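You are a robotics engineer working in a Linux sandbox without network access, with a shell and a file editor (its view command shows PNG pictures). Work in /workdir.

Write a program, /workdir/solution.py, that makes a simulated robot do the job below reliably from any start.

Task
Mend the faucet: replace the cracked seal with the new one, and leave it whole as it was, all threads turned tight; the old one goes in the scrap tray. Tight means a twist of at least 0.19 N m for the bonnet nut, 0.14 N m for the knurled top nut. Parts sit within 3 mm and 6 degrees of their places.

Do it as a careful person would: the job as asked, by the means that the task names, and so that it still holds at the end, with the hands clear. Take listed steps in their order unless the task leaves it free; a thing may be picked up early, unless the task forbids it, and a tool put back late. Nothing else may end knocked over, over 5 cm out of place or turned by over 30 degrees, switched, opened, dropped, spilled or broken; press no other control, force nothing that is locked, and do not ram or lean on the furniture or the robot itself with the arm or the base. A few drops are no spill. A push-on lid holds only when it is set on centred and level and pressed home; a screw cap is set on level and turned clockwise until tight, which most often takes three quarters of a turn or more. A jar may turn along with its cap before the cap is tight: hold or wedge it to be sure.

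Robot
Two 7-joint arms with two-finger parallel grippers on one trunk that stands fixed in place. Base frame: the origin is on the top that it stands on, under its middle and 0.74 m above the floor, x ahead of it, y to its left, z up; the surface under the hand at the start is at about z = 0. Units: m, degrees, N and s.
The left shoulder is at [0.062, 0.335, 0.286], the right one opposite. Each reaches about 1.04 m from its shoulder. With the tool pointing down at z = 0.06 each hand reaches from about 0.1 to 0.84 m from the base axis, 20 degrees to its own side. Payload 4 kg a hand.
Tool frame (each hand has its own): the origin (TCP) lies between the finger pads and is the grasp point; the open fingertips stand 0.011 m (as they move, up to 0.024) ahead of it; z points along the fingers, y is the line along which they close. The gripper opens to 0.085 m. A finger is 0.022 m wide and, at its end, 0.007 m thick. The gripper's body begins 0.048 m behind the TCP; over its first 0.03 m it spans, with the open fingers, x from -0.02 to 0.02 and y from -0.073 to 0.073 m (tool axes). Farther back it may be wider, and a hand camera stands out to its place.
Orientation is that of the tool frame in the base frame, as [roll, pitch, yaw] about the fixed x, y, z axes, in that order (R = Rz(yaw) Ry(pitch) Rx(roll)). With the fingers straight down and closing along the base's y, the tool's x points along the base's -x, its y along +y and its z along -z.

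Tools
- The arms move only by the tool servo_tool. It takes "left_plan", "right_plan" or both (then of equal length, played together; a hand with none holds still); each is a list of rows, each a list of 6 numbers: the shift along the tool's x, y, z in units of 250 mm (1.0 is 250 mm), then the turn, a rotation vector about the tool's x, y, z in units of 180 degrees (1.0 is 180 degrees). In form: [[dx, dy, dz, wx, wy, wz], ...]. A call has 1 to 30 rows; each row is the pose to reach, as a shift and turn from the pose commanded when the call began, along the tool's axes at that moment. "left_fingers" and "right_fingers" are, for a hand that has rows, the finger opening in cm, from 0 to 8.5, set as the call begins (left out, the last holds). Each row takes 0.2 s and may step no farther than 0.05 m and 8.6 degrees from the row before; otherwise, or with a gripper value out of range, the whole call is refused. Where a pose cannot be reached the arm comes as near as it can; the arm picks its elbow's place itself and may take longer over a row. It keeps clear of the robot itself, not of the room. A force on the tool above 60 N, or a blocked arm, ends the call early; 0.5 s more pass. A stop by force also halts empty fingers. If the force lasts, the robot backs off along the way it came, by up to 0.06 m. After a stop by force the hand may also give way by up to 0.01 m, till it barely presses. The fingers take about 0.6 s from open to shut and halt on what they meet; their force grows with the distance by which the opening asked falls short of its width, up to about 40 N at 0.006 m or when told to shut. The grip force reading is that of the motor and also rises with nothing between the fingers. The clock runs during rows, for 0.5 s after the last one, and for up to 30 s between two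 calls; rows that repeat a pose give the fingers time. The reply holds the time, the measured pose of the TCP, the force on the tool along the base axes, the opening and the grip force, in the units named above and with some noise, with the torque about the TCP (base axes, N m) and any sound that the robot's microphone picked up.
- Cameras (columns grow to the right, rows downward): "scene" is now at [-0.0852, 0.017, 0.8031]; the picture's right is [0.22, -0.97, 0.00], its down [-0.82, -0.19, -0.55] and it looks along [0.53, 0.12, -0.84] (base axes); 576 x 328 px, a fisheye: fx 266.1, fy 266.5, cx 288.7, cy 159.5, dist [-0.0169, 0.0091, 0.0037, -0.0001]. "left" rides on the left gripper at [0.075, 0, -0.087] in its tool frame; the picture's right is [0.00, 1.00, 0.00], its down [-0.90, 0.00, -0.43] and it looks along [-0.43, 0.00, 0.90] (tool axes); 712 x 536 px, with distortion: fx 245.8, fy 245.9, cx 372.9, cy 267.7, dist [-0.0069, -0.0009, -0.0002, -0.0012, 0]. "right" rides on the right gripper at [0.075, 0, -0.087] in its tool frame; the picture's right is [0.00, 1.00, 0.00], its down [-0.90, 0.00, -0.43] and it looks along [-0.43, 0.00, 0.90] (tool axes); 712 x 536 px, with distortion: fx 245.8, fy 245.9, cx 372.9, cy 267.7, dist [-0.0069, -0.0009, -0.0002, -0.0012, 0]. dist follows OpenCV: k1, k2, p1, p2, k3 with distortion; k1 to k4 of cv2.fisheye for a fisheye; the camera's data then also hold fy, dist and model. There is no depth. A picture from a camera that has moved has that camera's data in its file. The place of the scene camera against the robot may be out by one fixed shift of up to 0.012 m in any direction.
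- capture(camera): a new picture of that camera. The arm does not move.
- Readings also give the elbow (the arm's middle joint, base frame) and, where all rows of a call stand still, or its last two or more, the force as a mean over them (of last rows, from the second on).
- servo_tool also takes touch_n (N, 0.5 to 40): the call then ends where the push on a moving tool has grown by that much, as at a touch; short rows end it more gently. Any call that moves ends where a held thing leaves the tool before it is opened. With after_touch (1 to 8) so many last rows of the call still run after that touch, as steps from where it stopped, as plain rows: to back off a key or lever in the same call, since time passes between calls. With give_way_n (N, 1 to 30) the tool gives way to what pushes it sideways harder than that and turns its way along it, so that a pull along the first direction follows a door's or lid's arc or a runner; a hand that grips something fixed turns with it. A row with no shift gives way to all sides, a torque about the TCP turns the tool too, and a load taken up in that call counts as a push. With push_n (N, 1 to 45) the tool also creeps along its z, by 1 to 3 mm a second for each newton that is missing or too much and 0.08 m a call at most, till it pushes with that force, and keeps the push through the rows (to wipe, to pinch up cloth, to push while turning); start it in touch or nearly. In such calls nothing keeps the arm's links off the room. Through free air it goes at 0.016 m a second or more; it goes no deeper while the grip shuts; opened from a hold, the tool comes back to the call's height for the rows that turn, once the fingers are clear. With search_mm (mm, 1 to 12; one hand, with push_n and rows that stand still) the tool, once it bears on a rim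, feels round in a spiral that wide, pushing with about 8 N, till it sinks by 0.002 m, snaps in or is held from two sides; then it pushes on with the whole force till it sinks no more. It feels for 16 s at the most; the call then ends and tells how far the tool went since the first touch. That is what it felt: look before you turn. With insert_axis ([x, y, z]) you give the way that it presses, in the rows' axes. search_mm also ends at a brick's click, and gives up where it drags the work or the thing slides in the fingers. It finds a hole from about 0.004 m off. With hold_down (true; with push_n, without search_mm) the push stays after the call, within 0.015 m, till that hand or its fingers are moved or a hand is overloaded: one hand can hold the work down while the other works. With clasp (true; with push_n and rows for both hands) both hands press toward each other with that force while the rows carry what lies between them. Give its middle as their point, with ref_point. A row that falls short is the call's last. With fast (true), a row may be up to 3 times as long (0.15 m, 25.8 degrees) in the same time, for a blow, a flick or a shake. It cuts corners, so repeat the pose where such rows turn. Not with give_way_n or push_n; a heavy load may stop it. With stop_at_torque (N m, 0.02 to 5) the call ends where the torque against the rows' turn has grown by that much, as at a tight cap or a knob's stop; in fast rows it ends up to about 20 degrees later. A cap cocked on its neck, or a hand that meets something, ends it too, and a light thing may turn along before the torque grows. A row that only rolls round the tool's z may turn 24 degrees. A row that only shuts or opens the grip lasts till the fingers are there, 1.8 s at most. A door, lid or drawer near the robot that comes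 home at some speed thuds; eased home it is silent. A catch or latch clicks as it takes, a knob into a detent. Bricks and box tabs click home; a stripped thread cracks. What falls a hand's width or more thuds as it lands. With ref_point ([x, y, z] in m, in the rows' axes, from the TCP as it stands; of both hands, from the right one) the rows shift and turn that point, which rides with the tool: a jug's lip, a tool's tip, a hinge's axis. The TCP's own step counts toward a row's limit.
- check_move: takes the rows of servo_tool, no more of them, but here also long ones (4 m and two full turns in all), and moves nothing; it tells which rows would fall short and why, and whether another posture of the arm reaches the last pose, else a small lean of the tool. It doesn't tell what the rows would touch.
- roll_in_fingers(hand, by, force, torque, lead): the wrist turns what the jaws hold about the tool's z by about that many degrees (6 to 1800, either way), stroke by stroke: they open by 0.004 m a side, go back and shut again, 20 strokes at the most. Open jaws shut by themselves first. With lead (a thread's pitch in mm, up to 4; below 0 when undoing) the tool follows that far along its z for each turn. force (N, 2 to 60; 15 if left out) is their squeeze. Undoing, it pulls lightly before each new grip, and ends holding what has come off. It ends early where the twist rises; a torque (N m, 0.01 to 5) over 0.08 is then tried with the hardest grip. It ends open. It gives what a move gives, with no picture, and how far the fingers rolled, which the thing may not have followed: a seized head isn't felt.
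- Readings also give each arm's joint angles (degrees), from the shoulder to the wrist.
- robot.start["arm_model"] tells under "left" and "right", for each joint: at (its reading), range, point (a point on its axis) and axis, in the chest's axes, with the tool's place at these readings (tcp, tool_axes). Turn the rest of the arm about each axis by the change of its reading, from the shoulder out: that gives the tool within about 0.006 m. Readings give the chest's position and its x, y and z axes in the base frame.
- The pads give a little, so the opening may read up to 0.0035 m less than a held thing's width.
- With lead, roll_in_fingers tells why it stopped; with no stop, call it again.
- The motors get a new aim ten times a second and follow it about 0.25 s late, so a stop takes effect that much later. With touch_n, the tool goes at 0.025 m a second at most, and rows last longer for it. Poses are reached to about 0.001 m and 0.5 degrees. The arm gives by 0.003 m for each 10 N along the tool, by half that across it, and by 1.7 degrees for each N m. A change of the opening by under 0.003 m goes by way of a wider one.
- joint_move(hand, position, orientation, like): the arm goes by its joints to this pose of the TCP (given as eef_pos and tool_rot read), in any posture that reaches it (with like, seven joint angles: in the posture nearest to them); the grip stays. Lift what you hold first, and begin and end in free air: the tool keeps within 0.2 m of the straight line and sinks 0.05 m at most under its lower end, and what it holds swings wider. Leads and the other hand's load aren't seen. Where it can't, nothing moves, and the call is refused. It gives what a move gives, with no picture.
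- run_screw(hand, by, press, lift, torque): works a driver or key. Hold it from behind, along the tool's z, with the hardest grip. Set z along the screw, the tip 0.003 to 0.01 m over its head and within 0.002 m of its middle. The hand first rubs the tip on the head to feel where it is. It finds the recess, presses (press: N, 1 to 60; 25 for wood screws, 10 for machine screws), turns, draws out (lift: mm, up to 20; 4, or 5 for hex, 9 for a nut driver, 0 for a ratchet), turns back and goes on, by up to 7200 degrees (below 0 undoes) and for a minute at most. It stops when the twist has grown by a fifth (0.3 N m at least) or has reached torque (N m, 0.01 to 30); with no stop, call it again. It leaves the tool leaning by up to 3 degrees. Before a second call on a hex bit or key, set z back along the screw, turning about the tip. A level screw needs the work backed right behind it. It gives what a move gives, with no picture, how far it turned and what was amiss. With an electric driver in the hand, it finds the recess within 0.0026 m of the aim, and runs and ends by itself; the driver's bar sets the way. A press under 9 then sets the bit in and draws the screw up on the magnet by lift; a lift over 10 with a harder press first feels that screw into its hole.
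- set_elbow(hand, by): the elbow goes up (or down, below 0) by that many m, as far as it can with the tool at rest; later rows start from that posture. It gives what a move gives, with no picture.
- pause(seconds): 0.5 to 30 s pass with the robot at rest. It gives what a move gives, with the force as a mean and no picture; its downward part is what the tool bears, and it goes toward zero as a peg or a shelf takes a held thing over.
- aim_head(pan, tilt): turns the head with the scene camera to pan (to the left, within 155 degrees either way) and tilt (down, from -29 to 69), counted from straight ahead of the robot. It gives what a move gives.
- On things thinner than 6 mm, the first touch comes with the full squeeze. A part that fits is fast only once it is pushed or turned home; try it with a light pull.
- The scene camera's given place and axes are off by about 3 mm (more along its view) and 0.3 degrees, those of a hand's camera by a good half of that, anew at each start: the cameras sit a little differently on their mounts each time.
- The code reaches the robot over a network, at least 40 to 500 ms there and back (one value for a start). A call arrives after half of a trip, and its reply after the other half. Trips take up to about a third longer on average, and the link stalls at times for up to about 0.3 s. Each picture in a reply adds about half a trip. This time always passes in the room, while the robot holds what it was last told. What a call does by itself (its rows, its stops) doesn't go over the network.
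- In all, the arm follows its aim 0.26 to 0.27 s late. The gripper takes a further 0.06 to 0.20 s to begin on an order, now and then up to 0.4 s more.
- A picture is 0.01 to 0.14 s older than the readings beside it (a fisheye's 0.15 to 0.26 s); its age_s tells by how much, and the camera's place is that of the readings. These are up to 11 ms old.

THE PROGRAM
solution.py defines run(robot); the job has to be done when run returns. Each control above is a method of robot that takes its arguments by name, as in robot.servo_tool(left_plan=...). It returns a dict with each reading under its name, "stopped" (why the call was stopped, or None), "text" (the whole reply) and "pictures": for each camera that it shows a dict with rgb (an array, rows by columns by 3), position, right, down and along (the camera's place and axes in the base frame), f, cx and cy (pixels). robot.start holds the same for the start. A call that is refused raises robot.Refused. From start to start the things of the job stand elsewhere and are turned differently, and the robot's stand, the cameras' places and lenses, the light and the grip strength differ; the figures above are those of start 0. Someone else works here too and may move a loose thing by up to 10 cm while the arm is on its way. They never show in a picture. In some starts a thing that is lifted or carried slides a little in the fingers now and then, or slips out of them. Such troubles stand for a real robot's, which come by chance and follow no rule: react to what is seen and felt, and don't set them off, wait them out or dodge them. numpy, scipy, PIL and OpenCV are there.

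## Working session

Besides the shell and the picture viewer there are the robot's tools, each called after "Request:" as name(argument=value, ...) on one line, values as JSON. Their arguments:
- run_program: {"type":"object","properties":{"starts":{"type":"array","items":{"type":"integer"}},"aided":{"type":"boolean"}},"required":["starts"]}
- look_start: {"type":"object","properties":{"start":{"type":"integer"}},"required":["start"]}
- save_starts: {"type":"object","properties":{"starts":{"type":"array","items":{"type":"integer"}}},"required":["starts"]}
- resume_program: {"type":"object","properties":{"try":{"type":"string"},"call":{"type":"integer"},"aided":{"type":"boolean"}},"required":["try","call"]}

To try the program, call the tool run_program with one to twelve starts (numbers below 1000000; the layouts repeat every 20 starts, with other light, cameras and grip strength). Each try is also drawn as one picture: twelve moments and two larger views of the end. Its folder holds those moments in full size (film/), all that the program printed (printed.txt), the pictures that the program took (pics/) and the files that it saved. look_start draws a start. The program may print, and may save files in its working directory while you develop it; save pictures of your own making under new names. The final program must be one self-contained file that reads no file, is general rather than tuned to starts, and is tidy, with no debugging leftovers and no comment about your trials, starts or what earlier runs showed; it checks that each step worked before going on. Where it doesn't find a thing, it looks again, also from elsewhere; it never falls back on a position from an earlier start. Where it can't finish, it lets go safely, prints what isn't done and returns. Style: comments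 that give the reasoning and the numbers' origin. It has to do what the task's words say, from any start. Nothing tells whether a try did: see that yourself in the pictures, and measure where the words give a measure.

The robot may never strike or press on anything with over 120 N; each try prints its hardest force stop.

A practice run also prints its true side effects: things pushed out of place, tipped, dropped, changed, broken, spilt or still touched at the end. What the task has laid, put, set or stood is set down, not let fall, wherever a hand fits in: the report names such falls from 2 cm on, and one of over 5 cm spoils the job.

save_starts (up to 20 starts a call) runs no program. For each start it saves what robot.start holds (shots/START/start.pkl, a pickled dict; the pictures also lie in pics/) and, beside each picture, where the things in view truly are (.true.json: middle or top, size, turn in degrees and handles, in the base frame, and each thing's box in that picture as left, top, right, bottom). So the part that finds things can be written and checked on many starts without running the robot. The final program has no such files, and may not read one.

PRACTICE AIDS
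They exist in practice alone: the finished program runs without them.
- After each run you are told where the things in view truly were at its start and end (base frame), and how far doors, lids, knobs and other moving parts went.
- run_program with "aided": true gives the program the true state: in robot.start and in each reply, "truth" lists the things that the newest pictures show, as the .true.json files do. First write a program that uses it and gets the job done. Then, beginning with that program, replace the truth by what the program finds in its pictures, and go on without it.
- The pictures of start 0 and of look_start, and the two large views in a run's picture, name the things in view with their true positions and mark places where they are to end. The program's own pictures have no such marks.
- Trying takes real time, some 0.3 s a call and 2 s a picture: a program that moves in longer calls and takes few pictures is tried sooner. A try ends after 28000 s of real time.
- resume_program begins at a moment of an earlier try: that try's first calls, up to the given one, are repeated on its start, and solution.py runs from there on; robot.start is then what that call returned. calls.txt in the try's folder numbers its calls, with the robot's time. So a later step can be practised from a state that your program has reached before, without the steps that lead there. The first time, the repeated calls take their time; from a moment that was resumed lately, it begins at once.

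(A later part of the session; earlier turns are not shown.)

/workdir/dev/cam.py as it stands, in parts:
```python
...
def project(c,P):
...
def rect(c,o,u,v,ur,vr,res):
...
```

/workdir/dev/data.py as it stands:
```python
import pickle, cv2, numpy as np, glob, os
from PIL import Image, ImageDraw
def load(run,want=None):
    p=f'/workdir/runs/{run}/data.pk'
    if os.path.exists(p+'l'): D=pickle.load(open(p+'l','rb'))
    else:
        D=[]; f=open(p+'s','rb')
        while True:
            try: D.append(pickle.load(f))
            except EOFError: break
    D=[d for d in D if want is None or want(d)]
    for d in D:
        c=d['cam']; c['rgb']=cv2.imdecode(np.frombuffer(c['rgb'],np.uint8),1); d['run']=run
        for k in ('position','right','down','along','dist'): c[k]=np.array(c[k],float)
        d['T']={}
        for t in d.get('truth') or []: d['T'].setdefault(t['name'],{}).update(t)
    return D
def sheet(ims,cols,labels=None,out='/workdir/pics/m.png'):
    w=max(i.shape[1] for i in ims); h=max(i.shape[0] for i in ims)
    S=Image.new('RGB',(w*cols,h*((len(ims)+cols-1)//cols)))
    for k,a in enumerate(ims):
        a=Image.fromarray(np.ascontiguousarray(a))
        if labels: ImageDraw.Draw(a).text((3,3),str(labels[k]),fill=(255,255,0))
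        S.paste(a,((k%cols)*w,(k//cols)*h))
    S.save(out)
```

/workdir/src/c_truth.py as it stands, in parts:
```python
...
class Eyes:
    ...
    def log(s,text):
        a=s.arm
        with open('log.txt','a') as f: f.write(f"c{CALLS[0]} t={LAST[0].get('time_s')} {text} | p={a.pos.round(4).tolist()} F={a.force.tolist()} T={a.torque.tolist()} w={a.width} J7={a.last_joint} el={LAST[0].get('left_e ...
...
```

View /workdir/pics/m.png

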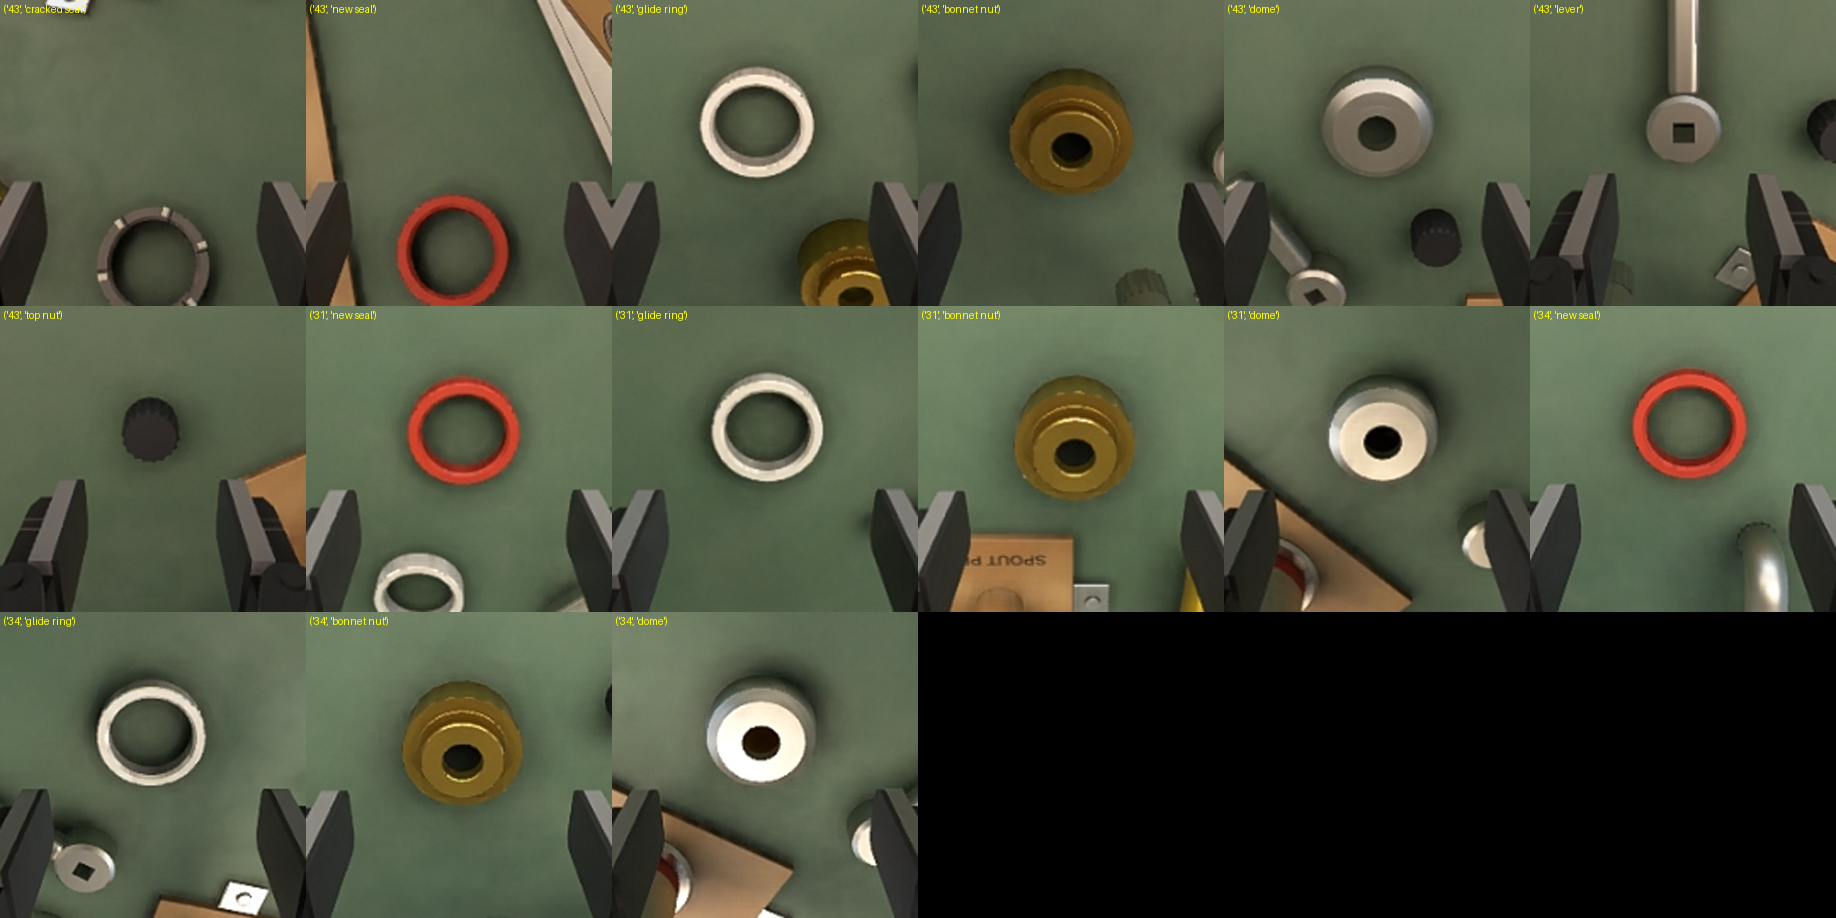

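```bash
cd /workdir; python3 -c "
import sys; sys.path.insert(0,'dev')
from data import *; from cam import *
ims=[]
D=load('016_start31',lambda d:d['tag'] in('before',) and d['part'] in('glide ring',))
d=D[0]; ims.append(rect(d['cam'],[0.45,0.06,0.019],[-1,0,0],[0,0,1],(-0.03,0.17),(-0.02,0.09),0.00022))
D=load('016_start31',lambda d:d['tag'] in('gripped on',) and d['part'] in('glide ring',))
d=D[0]; ims.append(rect(d['cam'],[0.45,0.06,0.019],[-1,0,0],[0,0,1],(-0.03,0.17),(-0.02,0.09),0.00022))
D=load('016_start43',lambda d:d['tag'] in('locate',))
P={d['part']:d for d in D}
row=[]
for n,h,w in (('lever',0.017,0.08),('dome',0.017,0.03),('bonnet nut',0.028,0.03),('glide ring',0.011,0.03)):
    d=P[n]; R=d['R']; u=R[:,1]*[1,1,0]; v=-R[:,0]*[1,1,0]
    if n=='lever': u,v=v,-u
    row.append(rect(d['cam'],[*d['spot'][:2],h],u,v,(-0.03,w),(-0.03,0.03),0.00016))
top=np.hstack(ims); bot=np.hstack(row)
sheet([top,bot],1)
"
```

```text
Traceback (most recent call last):
  File "<string>", line 5, in <module>
    D=load('016_start31',lambda d:d['tag'] in('before',) and d['part'] in('glide ring',))
TypeError: load() takes 1 positional argument but 2 were given
```

View /workdir/pics/m.png

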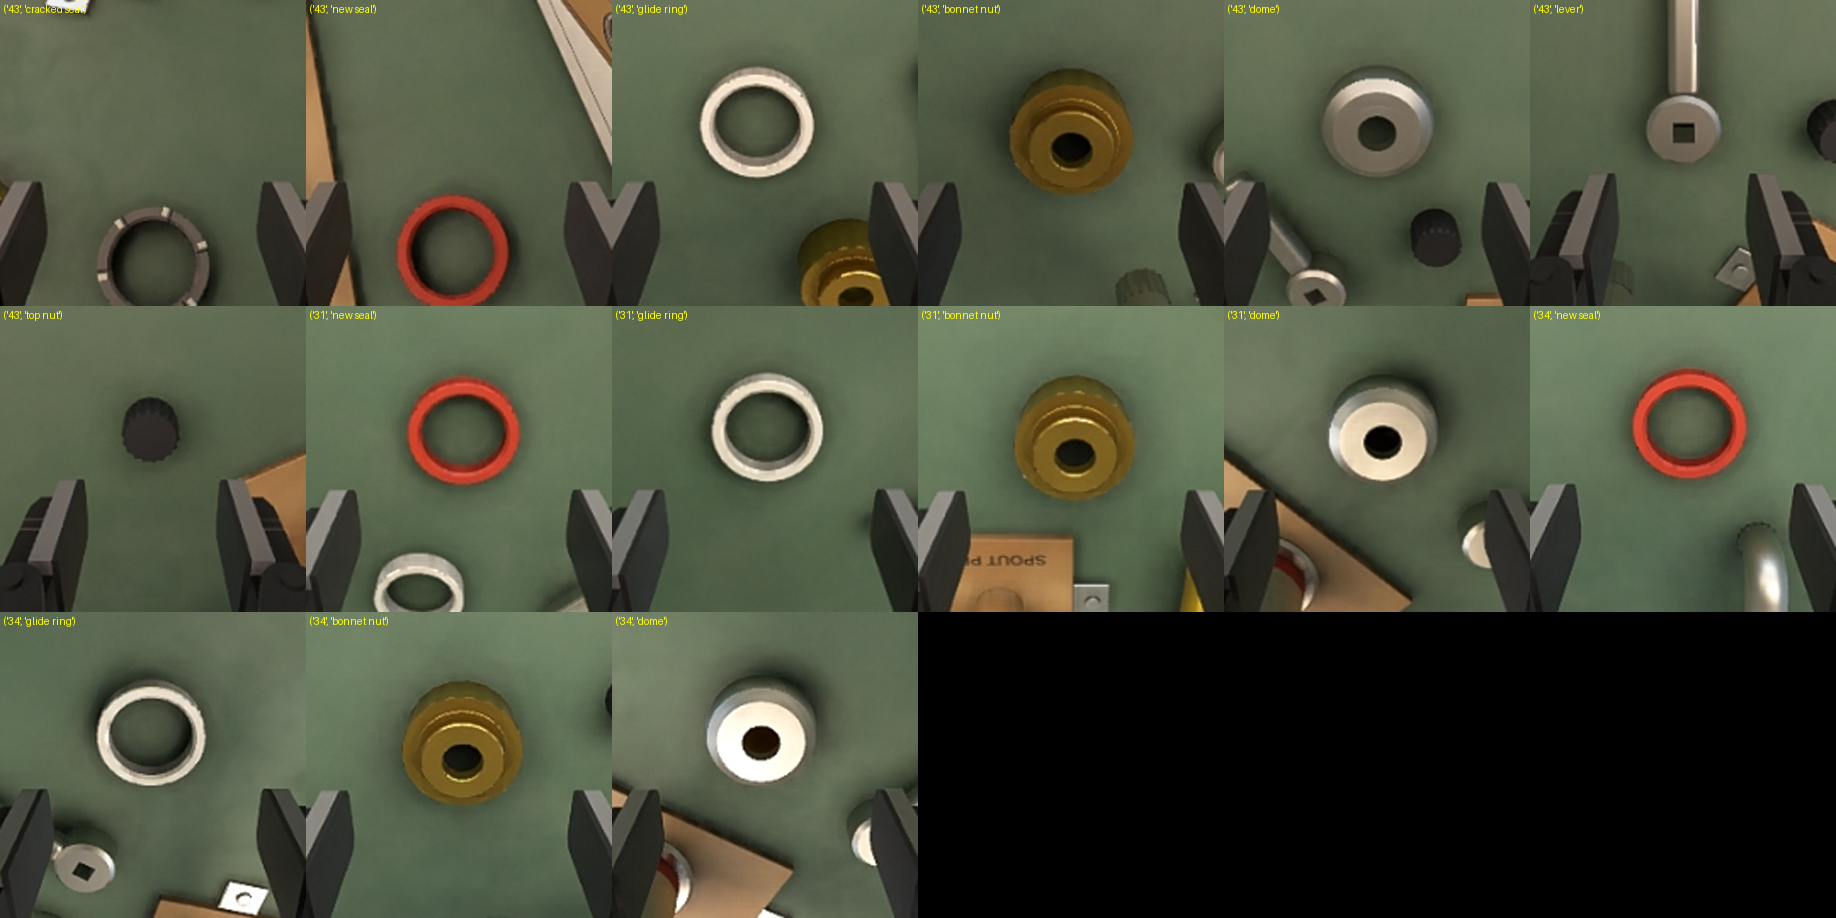

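```bash
cd /workdir; python3 -c "
import sys; sys.path.insert(0,'dev')
from cam import *; from data import *
ims=[]
D=load('016_start31',lambda d:d['tag'] in('gripped on',) and d['part'] in('glide ring',))
d=D[0]; ims.append(rect(d['cam'],[0.45,0.06,0.019],[-1,0,0],[0,0,1],(-0.03,0.17),(-0.02,0.09),0.00025))
D=load('016_start43',lambda d:d['tag'] in('after',) and d['part'] in('glide ring',))
d=D[0]; ims.append(rect(d['cam'],[0.65,0.06,0.019],[-1,0,0],[0,0,1],(-0.03,0.17),(-0.02,0.09),0.00025))
D=load('016_start43',lambda d:d['tag'] in('locate',))
P={d['part']:d for d in D}
row=[]
for n,h,w in (('lever',0.017,0.08),('dome',0.017,0.03),('bonnet nut',0.028,0.03),('glide ring',0.011,0.03)):
    d=P[n]; R=d['R']; u=R[:,1]*[1,1,0]; v=-R[:,0]*[1,1,0]
    if n=='lever': u,v=v,-u
    row.append(rect(d['cam'],[*d['spot'][:2],h],u,v,(-0.03,w),(-0.03,0.03),0.00018))
top=np.hstack(ims); bot=np.hstack(row)
sheet([top,bot],1)
"
```

```text
(no output)
```

View /workdir/pics/m.png

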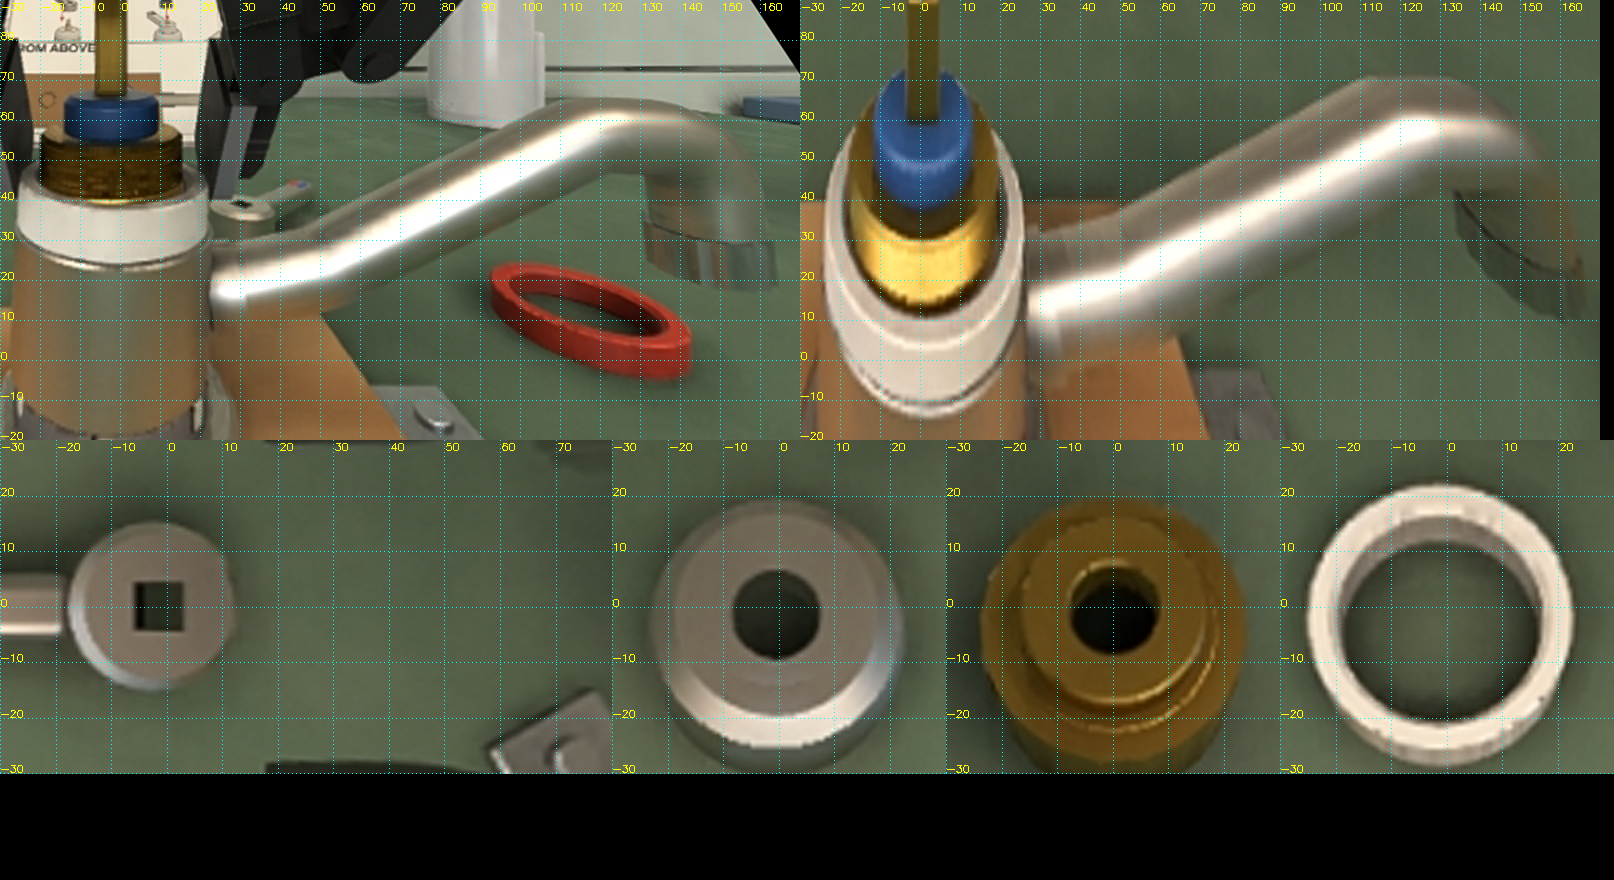

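```bash
cd /workdir; cat > /tmp/col.py <<'E'
import sys; sys.path.insert(0,'dev')
from cam import project; from data import *
import collections, os
res=collections.defaultdict(list)
def rz(a): a=np.radians(a); return np.array([[np.cos(a),-np.sin(a),0],[np.sin(a),np.cos(a),0],[0,0,1]])
for r in sorted(os.listdir('runs')):
    if r[:3] not in('015','016'): continue
    for d in load(r,lambda d:d['tag'] in('scene',) or d['tag']=='before' and d['part']=='spout' or d['tag']=='high over' and d['part']=='new seal'):
        c=d['cam']; L=np.log(cv2.GaussianBlur(c['rgb'].astype(np.float32),(0,0),0.6)+6); t=np.dstack([L[...,0]-L[...,1],L[...,2]-L[...,1],L[...,1]])
        T=d['T']; k='S' if d['tag']=='scene' else 'H'
        def at(P):
            uv=project(c,P); ok=(uv[:,0]>1)&(uv[:,1]>1)&(uv[:,0]<t.shape[1]-2)&(uv[:,1]<(285 if k=='H' else 326))
            uv=uv[ok].round().astype(int); return t[uv[:,1],uv[:,0]]
        ax=np.array(T['knurled top nut']['centre'])*[1,1,0] if k=='S' else d['axis']; h=90 if ax[0]<0.2 else 180
        g=np.mgrid[-.3:.3:.01,-.25:.08:.01].reshape(2,-1).T; tab=at(ax+np.c_[g,0*g[:,0]]@rz(h).T); ref=np.median(tab,0); res[k+' ref'].append(ref)
        res[k+' tab5'].append(np.percentile(tab-ref,10,0)); res[k+' tab95'].append(np.percentile(tab-ref,75,0))
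        a=np.linspace(0,6.28,24); ring=lambda n,r,z: np.array(T[n]['centre'])*[1,1,0]+np.c_[r*np.cos(a),r*np.sin(a),0*a+z]
        it={'board':ax+np.c_[np.linspace(-.13,.06,20),np.full(20,-.036),np.full(20,.006)]@rz(h).T}
        for n,r_,z in (('new seal',.021,.01),('scrap tray',.02,.004),('glide ring',.021,.011),('dome trim',.013,.017),('bonnet nut',.012,.028),('knurled top nut',.006,.017)):
            if n in T and 'centre' in T[n] and T[n]['centre'][2]<0.02: it[n]=ring(n,r_,z)
        for n,P in it.items():
            v=at(P)
            if len(v)>15: res[k+' '+n].append(np.median(v,0)-ref)
for n,v in sorted(res.items()): v=np.array(v); print(n.ljust(18),len(v),'min',v.min(0).round(2),'med',np.median(v,0).round(2),'max',v.max(0).round(2))
E
python3 /tmp/col.py
```

```text
H board            28 min [ 0.34 -0.23 -0.03] med [ 0.37 -0.19  0.07] max [ 0.43 -0.15  0.21]
H bonnet nut       20 min [ 0.1  -0.73 -0.29] med [ 0.27 -0.62  0.31] max [ 0.43 -0.14  0.81]
H dome trim        23 min [-0.03  0.04 -0.1 ] med [0.13 0.13 0.19] max [0.2  0.23 0.79]
H glide ring       17 min [-0.03  0.    0.  ] med [0.12 0.14 0.43] max [0.17 0.25 0.76]
H knurled top nut  19 min [-0.    0.05 -0.91] med [ 0.15  0.17 -0.46] max [ 0.19  0.23 -0.23]
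H new seal         28 min [ 0.1  -0.1  -0.77] med [ 1.05 -0.05 -0.5 ] max [ 1.11  0.02 -0.14]
H ref              63 min [-0.19 -0.36  4.46] med [-0.09 -0.25  4.78] max [ 0.14 -0.12  5.27]
H scrap tray       40 min [ 0.07 -1.15 -0.9 ] med [ 0.3  -0.77  0.09] max [0.37 0.06 0.42]
H tab5             63 min [-0.23 -1.1  -0.55] med [-0.03 -0.24 -0.33] max [-0.02 -0.01 -0.1 ]
H tab95            63 min [0.01 0.01 0.02] med [0.1  0.01 0.05] max [0.27 0.09 0.2 ]
S board            24 min [ 0.23 -0.15  0.05] med [ 0.31 -0.09  0.13] max [0.38 0.   0.2 ]
S new seal         24 min [ 0.17 -0.07 -0.75] med [ 0.5  -0.01 -0.52] max [ 0.73  0.03 -0.26]
S ref              24 min [-0.22 -0.31  4.56] med [-0.11 -0.24  4.77] max [-0.07 -0.14  5.02]
S tab5             24 min [-0.02 -0.15 -0.35] med [-0.02 -0.12 -0.27] max [-0.02 -0.1  -0.21]
S tab95            24 min [0.01 0.01 0.02] med [0.02 0.01 0.04] max [0.03 0.03 0.12]
```

```bash
cd /workdir/src; wc -l *; cat a_core.py
```

```text
  210 a_core.py
  160 b_plan.py
   69 c_truth.py
  478 d_job.py
    8 e_aided.py
  925 total
"""Mend the faucet: take it apart, swap the cracked seal for the new one, build it up again."""
from dataclasses import dataclass

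import cv2
import numpy as np
from scipy import ndimage, optimize
from scipy.spatial.transform import Rotation

UP = np.array([0.0, 0.0, 1.0])


class Trouble(Exception):
    """Something that the program cannot put right."""


class Dropped(Exception):
    """The part in the hand has left it."""


# ---------------------------------------------------------------- geometry

def expm(w):
    return Rotation.from_rotvec(w).as_matrix()


def logm(R):
    return Rotation.from_matrix(R).as_rotvec()


def rot_z(angle):
    return expm([0, 0, np.radians(angle)])


def rot_y(angle):
    return expm([0, np.radians(angle), 0])


def wrap(angle):
    return (angle + 180) % 360 - 180


def bearing(v):
    return np.degrees(np.arctan2(v[1], v[0]))


def at_height(p, z):
    return np.array([p[0], p[1], z])


def pointing(yaw, tilt=0.0):
    """Tool axes for fingers that point down. The hand's camera looks along `yaw`.
    A tilt swings the fingers toward that yaw and so lowers the camera; below 0 it raises it."""
    return rot_z(yaw) @ rot_y(-tilt) @ np.diag([-1.0, 1.0, -1.0])


def yaw_of(R):
    return np.degrees(np.arctan2(-R[0, 1], R[1, 1]))


def tip_ahead(width):
    """How far the fingertips stand ahead of the TCP. They ride on links of 57 mm,
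    which gives the stated 11 mm when open and 24 mm when nearly shut."""
    return np.sqrt(0.0571 ** 2 - (width / 2 - 0.005) ** 2) - 0.0321


def straight(start, p, R=None, step=0.045, turn=None):
    """Poses in even steps, each within a row's limits (0.05 m, 8.6 degrees)."""
    p0, R0 = start
    R = R0 if R is None else R
    turn = wrap(yaw_of(R) - yaw_of(R0)) if turn is None else turn
    lean = logm(R0.T @ rot_z(-turn) @ R)
    angle = abs(turn) + np.degrees(np.linalg.norm(lean))
    n = int(max(1, np.ceil(np.linalg.norm(p - p0) / step), np.ceil(angle / 8.3)))
    return [(p0 + (p - p0) * t, rot_z(turn * t) @ R0 @ expm(lean * t)) for t in np.arange(1, n + 1) / n]


def rolled(start, angle):
    """Poses that only roll about the tool's z; such a row may turn 24 degrees."""
    n = int(max(1, np.ceil(abs(angle) / 23.5)))
    return [(start[0], start[1] @ rot_z(angle * t)) for t in np.arange(1, n + 1) / n]


# ---------------------------------------------------------------- the arm

# Each move ends about 0.5 mm and 0.15 degrees (one sigma) off its aim.
WOBBLE = np.diag([0.0005 ** 2] * 3 + [np.radians(0.15) ** 2] * 3)
WRIST_BEHIND = 0.31           # from the TCP, in the arm's model
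WRIST_REACH = (0.26, 0.705)   # from the shoulder, with the elbow well inside its range


class Arm:
    """Moves one hand to poses given in the base frame.

    servo_tool counts rows from the commanded pose, which is not reported. It is carried
    along here as `aim`, and a Kalman filter ties it to the readings whenever the hand is free.
    """

    def __init__(self, robot, side):
        self.robot, self.side = robot, side
        start = robot.start
        self.shoulder = start["chest position"] + np.array(start["chest axes"]).T @ start["arm_model"][side]["point"][1]
        self.note(robot.start)
        self.aim, self.doubt = (self.pos, self.rot), WOBBLE.copy()

    def note(self, reply):
        def reading(name):
            return np.array(reply[f"{self.side}_{name}"], float)
        self.pos, self.force, self.torque = reading("eef_pos"), reading("wrist_force"), reading("torque")
        self.rot = Rotation.from_euler("xyz", reading("tool_rot"), degrees=True).as_matrix()
        self.width = float(reading("width"))
        self.last_joint = reading("joint angles")[6] * np.sign(self.shoulder[1])  # the right arm reads mirrored

    def plan(self, poses):
        p0, R0 = self.aim
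        rows = [[*map(float, R0.T @ (p - p0) / 0.25), *map(float, logm(R0.T @ R) / np.pi)] for p, R in poses]
        return {f"{self.side}_plan": rows}

    def call(self, poses, fingers, bound, options):
        options = {**options, **self.plan(poses)}
        if fingers is not None:
            options[f"{self.side}_fingers"] = round(100 * fingers, 2)
        reply = self.robot.servo_tool(**options)
        self.note(reply)
        stop = reply["stopped"] or ("out of reach" if "out of reach" in reply["text"] else None)
        p, R = poses[-1]
        shift = p - self.aim[0]
        if stop and "row's line" in stop and np.linalg.norm(shift) > 1e-4:
            # After a touch the command stays on the path, as far along as the tool got.
            along = shift / np.linalg.norm(shift)
            p, R = min(poses, key=lambda pose: np.linalg.norm(pose[0] - self.pos))
            self.aim = (p + along * ((self.pos - p) @ along), R)
            self.doubt[:3, :3] += np.outer(along, along) * 0.001 ** 2
            return stop
        if stop:
            self.aim, self.doubt = (self.pos, self.rot), WOBBLE.copy()
            return stop
        spread = np.eye(6)
        spread[:3, 3:] = -np.cross(np.eye(3), shift)
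        self.doubt = spread @ self.doubt @ spread.T + WOBBLE * (0.02 + np.linalg.norm(shift))
        if not bound and np.linalg.norm(self.force) < 3.2:
            error = np.r_[self.pos - p, logm(self.rot @ R.T)]
            if np.linalg.norm(error[:3]) > 0.003 or np.linalg.norm(error[3:]) > np.radians(1):
                self.doubt += 4 * np.diag(error ** 2)
            gain = self.doubt @ np.linalg.inv(self.doubt + WOBBLE)
            fix, self.doubt = gain @ error, self.doubt - gain @ self.doubt
            p, R = p + fix[:3], expm(fix[3:]) @ R
        self.aim = (p, R)
        return None

    def play(self, poses, fingers=None, rest=1, bound=False, **options):
        """Runs the poses, then `rest` still rows. Returns why it stopped early, or None.
        `bound` says that the hand holds something fixed, which pulls it off its aim."""
        poses = poses + poses[-1:] * rest
        stop = self.call(poses[:30], fingers, bound or len(poses) > 30, options)
        if stop or len(poses) <= 30:
            return stop
        return self.play(poses[30:], None, 0, bound, **options)

    def move(self, p, R=None, step=0.045, **options):
        return self.play(straight(self.aim, p, R, step), **options)

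    def rise(self, z, **options):
        return self.move(at_height(self.aim[0], z), **options)

    def grip(self, opening):
        self.play([self.aim], opening, rest=0, bound=True)

    def winding(self):
        """How far the wrist is rolled from its middle. With the elbow up, this is its last joint's angle;
        by swinging the elbow the arm gets to about 220 degrees either way."""
        p, R = self.aim
        return self.last_joint + wrap(180 - yaw_of(R) + bearing(p - self.shoulder) - self.last_joint)

    def wind(self, winding):
        self.play(rolled(self.aim, winding - self.winding()))

    def drawn_in(self, p):
        """The point nearest to p, at its height, where the hand can stand upright."""
        outward = at_height(p - self.shoulder, 0)
        most = np.sqrt(WRIST_REACH[1] ** 2 - (p[2] + WRIST_BEHIND - self.shoulder[2]) ** 2)
        return p - outward * max(0, 1 - most / np.linalg.norm(outward))

    def route(self, p, yaw, tilt=0.0):
        """Poses that lead to this one. For a large turn the hand stands upright, swings along with
        the arm, and rolls at the goal, the way round that keeps the wrist within its range."""
        p0, R0 = self.aim
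        turn, R = wrap(yaw - yaw_of(R0)), pointing(yaw, tilt)
        swing = wrap(bearing(p - self.shoulder) - bearing(p0 - self.shoulder))
        goal = self.winding() + swing - turn
        if abs(turn) < 45 and abs(goal) < 195:
            return straight(self.aim, p, R)
        poses = straight(self.aim, self.drawn_in(p0), pointing(yaw_of(R0)))
        poses += straight(poses[-1], self.drawn_in(p), pointing(yaw_of(R0) + swing))
        poses += rolled(poses[-1], (goal if abs(goal) < 185 else wrap(goal)) - self.winding())
        return poses + straight(poses[-1], p, R)

    def reaches(self, p, yaw, tilt, via):
        """Whether the arm gets to p by coming down from the height `via`."""
        R, above = pointing(yaw, tilt), at_height(p, via)
        spans = [np.linalg.norm(q - WRIST_BEHIND * R[:, 2] - self.shoulder) for q in (above, p)]
        if min(spans) < WRIST_REACH[0] or max(spans) > WRIST_REACH[1]:
            return False
        poses = self.route(above, yaw, tilt)[2::3] + [(above, R), (p, R)]
        return "fall short" not in self.robot.check_move(**self.plan(poses))["text"]

    def travel(self, p, yaw, tilt=0.0, **options):
        return self.play(self.route(p, yaw, tilt), **options)

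    def lift_elbow(self):
        self.note(self.robot.set_elbow(hand=self.side, by=0.3))
```

```bash
cd /workdir/src; cat b_plan.py c_truth.py e_aided.py
```

```text
# ---------------------------------------------------------------- the faucet

@dataclass(eq=False)
class Part:
    """A part's measures in m, taken from pictures and by touch. Its foot is the middle of its underside."""
    name: str
    radius: float
    height: float
    seat: float               # height of the foot when it sits on the faucet
    entry: float              # height of the foot where its hole has to find a close fit
    bite: float               # how far above the foot the pads end
    tilt: float = 0.0         # of the hand, which has to lean where the post would meet its palm
    pitch: float = 0.0        # of its thread
    twist: float = 0.0        # N m to which it is turned tight
    least_twist: float = 0.0  # N m that the task asks for
    spot: np.ndarray = None   # its foot while it lies on the table
    heading: float = 0.0      # for the lever: where its arm points there

    @property
    def opening(self):
        return 2 * self.radius + 0.016

    @property
    def narrow_opening(self):
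        """Enough to let go of it, and little enough for the fingers to fit into the tray."""
        return 2 * self.radius + 0.009


LEAN = 38.0          # lets the palm pass the stem, and keeps the camera off the table
FAR_LEAN = 45.0      # brings the wrist near enough for a tray 0.9 m from the shoulder
CARRY = 0.19         # TCP height at which anything held clears the faucet's top (0.137)
THREAD_TURNS = 6     # both nuts
PEG = -0.11          # the spout's peg, along the board from the post
PEG_TOP = 0.039
BOARD_TOP = 0.006
TRAY_SIZE = np.array([0.12, 0.10])
TRAY_TOP, TRAY_FLOOR = 0.026, 0.004
TUBE_GRIP = np.array([0.052, 0.0, 0.022])  # from the spout's foot to the tube near its centre of mass
TUBE_WIDTH = 0.0187
SPOUT_PARKED = -75.0   # turn of the spout on its peg: clear of post, tray and the leaning hand
SAG_ON_POST, SAG_ON_PEG = 2.0, 17.5        # its weight tips it as far as the play allows
FOOT_ON_PEG = np.array([-0.0033, 0.0, 0.0128])  # from the peg's place, as the spout hangs there


def make_parts():
    return {
        "top nut": Part("top nut", 0.012, 0.017, 0.120, 0.128, 0.0023, 0, 0.001, 0.27, 0.14),
        "lever": Part("lever", 0.012, 0.017, 0.103, 0.115, 0.002),
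        "dome": Part("dome", 0.024, 0.017, 0.086, 0.093, 0.002),
        "bonnet": Part("bonnet nut", 0.025, 0.028, 0.0645, 0.076, 0.004, 0, 0.0015, 0.38, 0.19),
        "ring": Part("glide ring", 0.0235, 0.011, 0.053, 0.075, 0.003, LEAN),
        "spout": Part("spout", 0.024, 0.034, 0.019, 0.075, 0.0),
        "old seal": Part("cracked seal", 0.024, 0.010, 0.009, 0.075, 0.002, LEAN),
        "new seal": Part("new seal", 0.024, 0.010, 0.009, 0.075, 0.002, LEAN),
    }


def grasp_point(part, foot, yaw, tilt):
    """The TCP at which the pads' lowest point lies on the part's axis, just above its foot."""
    lowest = np.array([0.011 * np.sign(tilt), 0, tip_ahead(2 * part.radius)])
    return foot + part.bite * UP - pointing(yaw, tilt) @ lowest


def hand_points(opening):
    """Points all over the hand in the tool frame, from its stated measures, rounded up."""
    half, points = opening / 2, []
    boxes = [((-0.011, 0.011), (half, half + 0.009), (-0.02, tip_ahead(opening))),   # pad
             ((-0.018, 0.018), (half, half + 0.03), (-0.048, -0.022)),                 # its links
             ((-0.025, 0.025), (0, 0.073), (-0.078, -0.048)),                         # palm
             ((-0.045, 0.045), (0, 0.055), (-0.2, -0.085)),                           # wrist
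             ((0.045, 0.105), (0, 0.045), (-0.125, -0.075))]                          # camera
    for box in boxes:
        ticks = [np.linspace(low, high, int(np.ceil((high - low) / 0.016)) + 1) for low, high in box]
        points.append(np.stack(np.meshgrid(*ticks), -1).reshape(-1, 3))
    points = np.vstack(points)
    return np.vstack([points, points * [1, -1, 1]])


def posts(a, b, radius, height):
    """A row of upright cylinders (x, y, radius, height) from a to b; all obstacles are made of these."""
    n = int(np.linalg.norm(b - a) / max(radius, 0.008)) + 2
    return [(*p[:2], radius, height) for p in np.linspace(a, b, n)]


def clearance(points, obstacles):
    """The least gap between these points and the obstacles, beside or above them."""
    o = np.array(obstacles)
    middle = points.mean(0)
    o = o[np.hypot(*(o[:, :2] - middle[:2]).T) < 0.25 + o[:, 2]]
    if not len(o):
        return 1.0
    beside = np.hypot(points[:, None, 0] - o[:, 0], points[:, None, 1] - o[:, 1]) - o[:, 2]
    return np.maximum(beside, points[:, None, 2] - o[:, 3]).min()


class Bench:
    """What is known of the table and the things on it."""

    def __init__(self):
        self.parts = make_parts()
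        self.axis = self.heading = None       # the faucet's post, and where the spout points
        self.tray = self.tray_heading = None
        self.outline = None                   # of the table top
        self.others = []                      # obstacles that are not part of the job
        self.spout_on_peg = False

    def place(self, ahead, aside=0.0, z=0.0):
        """A point counted from the post: ahead along the spout, aside along the lever."""
        return self.axis + rot_z(self.heading) @ [ahead, aside, z]

    def spout_room(self, on_peg):
        foot = self.place(PEG if on_peg else 0)
        way = rot_z(self.heading + SPOUT_PARKED * on_peg)[:, 0]
        top = 0.07 if on_peg else 0.095
        return [(*foot[:2], 0.028, 0.055)] + posts(foot, foot + 0.145 * way, 0.013, top)

    def obstacles(self, without=None, at_post=False):
        """All that the hand has to keep off, less the part it is after and the post, if it works there."""
        found = self.others + [(*self.place(PEG)[:2], 0.014, PEG_TOP)]
        if self.spout_on_peg or not at_post:
            found += self.spout_room(self.spout_on_peg)
        if not at_post:
            found.append((*self.axis[:2], 0.026, 0.137))
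            for aside in (-0.03, 0, 0.03):
                found += posts(self.place(-0.145, aside), self.place(0.072, aside), 0.016, BOARD_TOP + 0.002)
        if self.parts["lever"].spot is None:
            found += posts(self.axis, self.place(0, 0.065), 0.01, 0.122)
        corners = [self.tray + rot_z(self.tray_heading) @ [*(TRAY_SIZE / 2 - 0.003) * s, 0]
                   for s in ((1, 1), (1, -1), (-1, -1), (-1, 1), (1, 1))]
        for a, b in zip(corners, corners[1:]):
            found += posts(a, b, 0.004, TRAY_TOP)
        for part in self.parts.values():
            if part.spot is not None and part is not without:
                found.append((*part.spot[:2], part.radius + 0.002, part.height))
                if part.name == "lever":
                    found += posts(part.spot, part.spot + 0.066 * rot_z(part.heading)[:, 0], 0.009, part.height)
        return found

    def kept_free(self):
        """Room that later steps need: for the spout, the leaning hand, and round the new seal."""
        room = self.spout_room(False) + self.spout_room(True) + [(*self.tray[:2], 0.08, 1)]
        room += posts(self.axis, self.place(0, -0.14), 0.04, 1)
        seal = self.parts["new seal"].spot
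        return room + ([] if seal is None else [(*seal[:2], 0.045, 1)])

    def free_spots(self, part, shoulder):
        """Places on the table with room round them, nearest to the faucet first."""
        taken = np.array(self.obstacles(part) + self.kept_free())
        ticks = np.arange(-0.36, 0.37, 0.015)
        spots = np.array([self.place(a, b) for a in ticks for b in ticks])
        gap = (np.linalg.norm(spots[:, None, :2] - taken[:, :2], axis=2) - taken[:, 2]).min(1)
        inside = np.array([cv2.pointPolygonTest(self.outline, tuple(map(float, s[:2])), True) for s in spots])
        good = (gap > part.radius + 0.028) & (inside > 0.07)
        others = np.array(self.others)
        from_others = (np.linalg.norm(spots[:, None, :2] - others[:, :2], axis=2) - others[:, 2]).min(1)
        cost = np.linalg.norm(spots - self.axis, axis=1) + np.maximum(0, 0.13 - inside) + np.maximum(0, 0.16 - from_others)
        cost += np.maximum(0, abs(np.linalg.norm((spots - shoulder)[:, :2], axis=1) - 0.47) - 0.12) * 3
        return spots[good][np.argsort(cost[good])]

import pickle, sys, traceback, time
NAMES={'top nut':'knurled top nut','lever':'faucet lever','dome':'dome trim','bonnet nut':'bonnet nut','glide ring':'glide ring','spout':'swivel spout','cracked seal':'cracked seal','new seal':'new seal'}
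class Eyes:
    def __init__(s, robot, arm, bench):
        s.robot,s.arm,s.bench=robot,arm,bench; s.n=0; s.T={}
    def log(s,text):
        a=s.arm
        with open('log.txt','a') as f: f.write(f"c{CALLS[0]} t={LAST[0].get('time_s')} {text} | p={a.pos.round(4).tolist()} F={a.force.tolist()} T={a.torque.tolist()} w={a.width} J7={a.last_joint} el={LAST[0].get('left_elbow',[0,0,0])[2]}\n")
    def note(s,tag,hold,part=None,cam='left'):
        r=s.robot.capture(camera=cam); c=dict(r['pictures'][cam]); a=s.arm
        c['rgb']=cv2.imencode('.png',c['rgb'])[1].tobytes()
        T={}
        for t in r.get('truth') or []: T.setdefault(t['name'],{}).update(t)
        s.T.update(T); part=hold.part if hold else part
        d=dict(tag=tag,cam=c,truth=r.get('truth'),p=a.pos,R=a.rot,w=a.width,F=a.force,part=part.name if part else None,foot=hold.foot if hold else None,tilt=hold.tilt if hold else None,call=CALLS[0],axis=s.bench.axis,spot=part.spot if part else None)
        with open('data.pks','ab') as f: pickle.dump(d,f)
        txt=''
        if part and NAMES[part.name] in T:
            t=T[NAMES[part.name]]; txt=f"true {t['centre']} yaw {t['yaw']} tilt {t['tilt']}"
            if hold:
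                Rl=a.rot@pointing(0,hold.tilt).T
                off={'lever':[-0.03,0,0.0085],'spout':[0.069*(1 if hold.tilt<-15 else -1),0,0.036]}.get(part.name,[0,0,part.height/2])
                txt+=f" inhand {(1000*Rl.T@(np.array(t['centre'])-(a.pos+a.rot@hold.foot+Rl@off))).round(1).tolist()}"
        s.log(f"PIC {tag} {part.name if part else ''} {txt}")
        return T
    def survey(s):
        b,a=s.bench,s.arm
        s.arm.note(s.robot.aim_head(pan=0,tilt=64))
        T=s.note('scene',None,cam='scene')
        b.axis=at_height(T['knurled top nut']['centre'],0); b.heading=T['knurled top nut']['yaw']
        b.tray=at_height(T['scrap tray']['top'],0); b.tray_heading=T['scrap tray']['yaw']
        b.parts['new seal'].spot=at_height(T['new seal']['centre'],0)
        b.outline=np.array([b.place(x,y)[:2] for x,y in ((-0.42,-0.28),(0.5,-0.28),(0.5,0.5),(-0.42,0.5))],np.float32)
        b.others=[(0,0,0.07,1),(0.06,0.33,0.07,1),(0.06,-0.33,0.07,1)]
        a.travel(b.place(0,0,0.29),b.heading+90); s.note('high',None)
        for k in (45,135,225,315):
            a.travel(b.place(0,0,0.18),b.heading+k,rest=2); s.note(f'v{k}',None)
        l=s.T['faucet leaflet']
        for x in np.arange(-0.2,0.201,0.02):
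            for y in np.arange(-0.0865,0.09,0.02):
                p=np.array(l['centre'])+rot_z(l['yaw'])@[x,y,0]
                b.others.append((p[0],p[1],0.012,min(0.27,0.02+2*(y+0.0965))))
    def take(s,part,T,snap):
        if NAMES[part.name] not in T: return False
        t=T[NAMES[part.name]]; p=at_height(t['centre'],0)
        if part.name=='lever':
            h=t['yaw']+90; p=p-0.03*rot_z(h)[:,0]
            if abs(wrap(h-part.heading))>1.5: part.heading=h
        if part.spot is None or np.linalg.norm(p-part.spot)>snap:
            s.log(f'MOVED {part.name} {part.spot} -> {p}'); part.spot=p
        return True
    def locate(s,part):
        if s.take(part,s.note('locate',None,part),0.0015): return True
        part.spot=None; return False
    def search(s,part):
        if not s.take(part,s.note('search',None,part,cam='scene'),0) and not s.take(part,s.note('search',None,part),0): raise Trouble('not found '+part.name)
CALLS=[0]; LAST=[{}]
class Counting:
    def __init__(s,robot): s.r=robot; s.start=robot.start; s.Refused=robot.Refused
    def __getattr__(s,name):
        def f(**kw):
            r=getattr(s.r,name)(**kw); CALLS[0]+=1
            if 'time_s' in r and 'left_eef_pos' in r: LAST[0]=r
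            extra=[l for l in r['text'].split('\n') if not l.startswith(('time_s','left_','right_','chest','head pan','left joints allow','right joints allow','stops so')) and 'as much as was asked' not in l and l.strip()]
            if extra and name!='capture':
                with open('log.txt','a') as g: g.write(f'c{CALLS[0]} !! {name} '+' | '.join(extra)[:400]+'\n')
            return r
        return f

def run(robot):
    job=Job(Counting(robot))
    try: job.mend(); print('DONE')
    except Exception as e:
        job.eyes.log('EXC '+traceback.format_exc()); print('FAILED',repr(e))
        for k in range(2): job.eyes.note('fail',job.hold); job.arm.note(robot.pause(seconds=1))
        job.eyes.note('fail',None,cam='scene')
```

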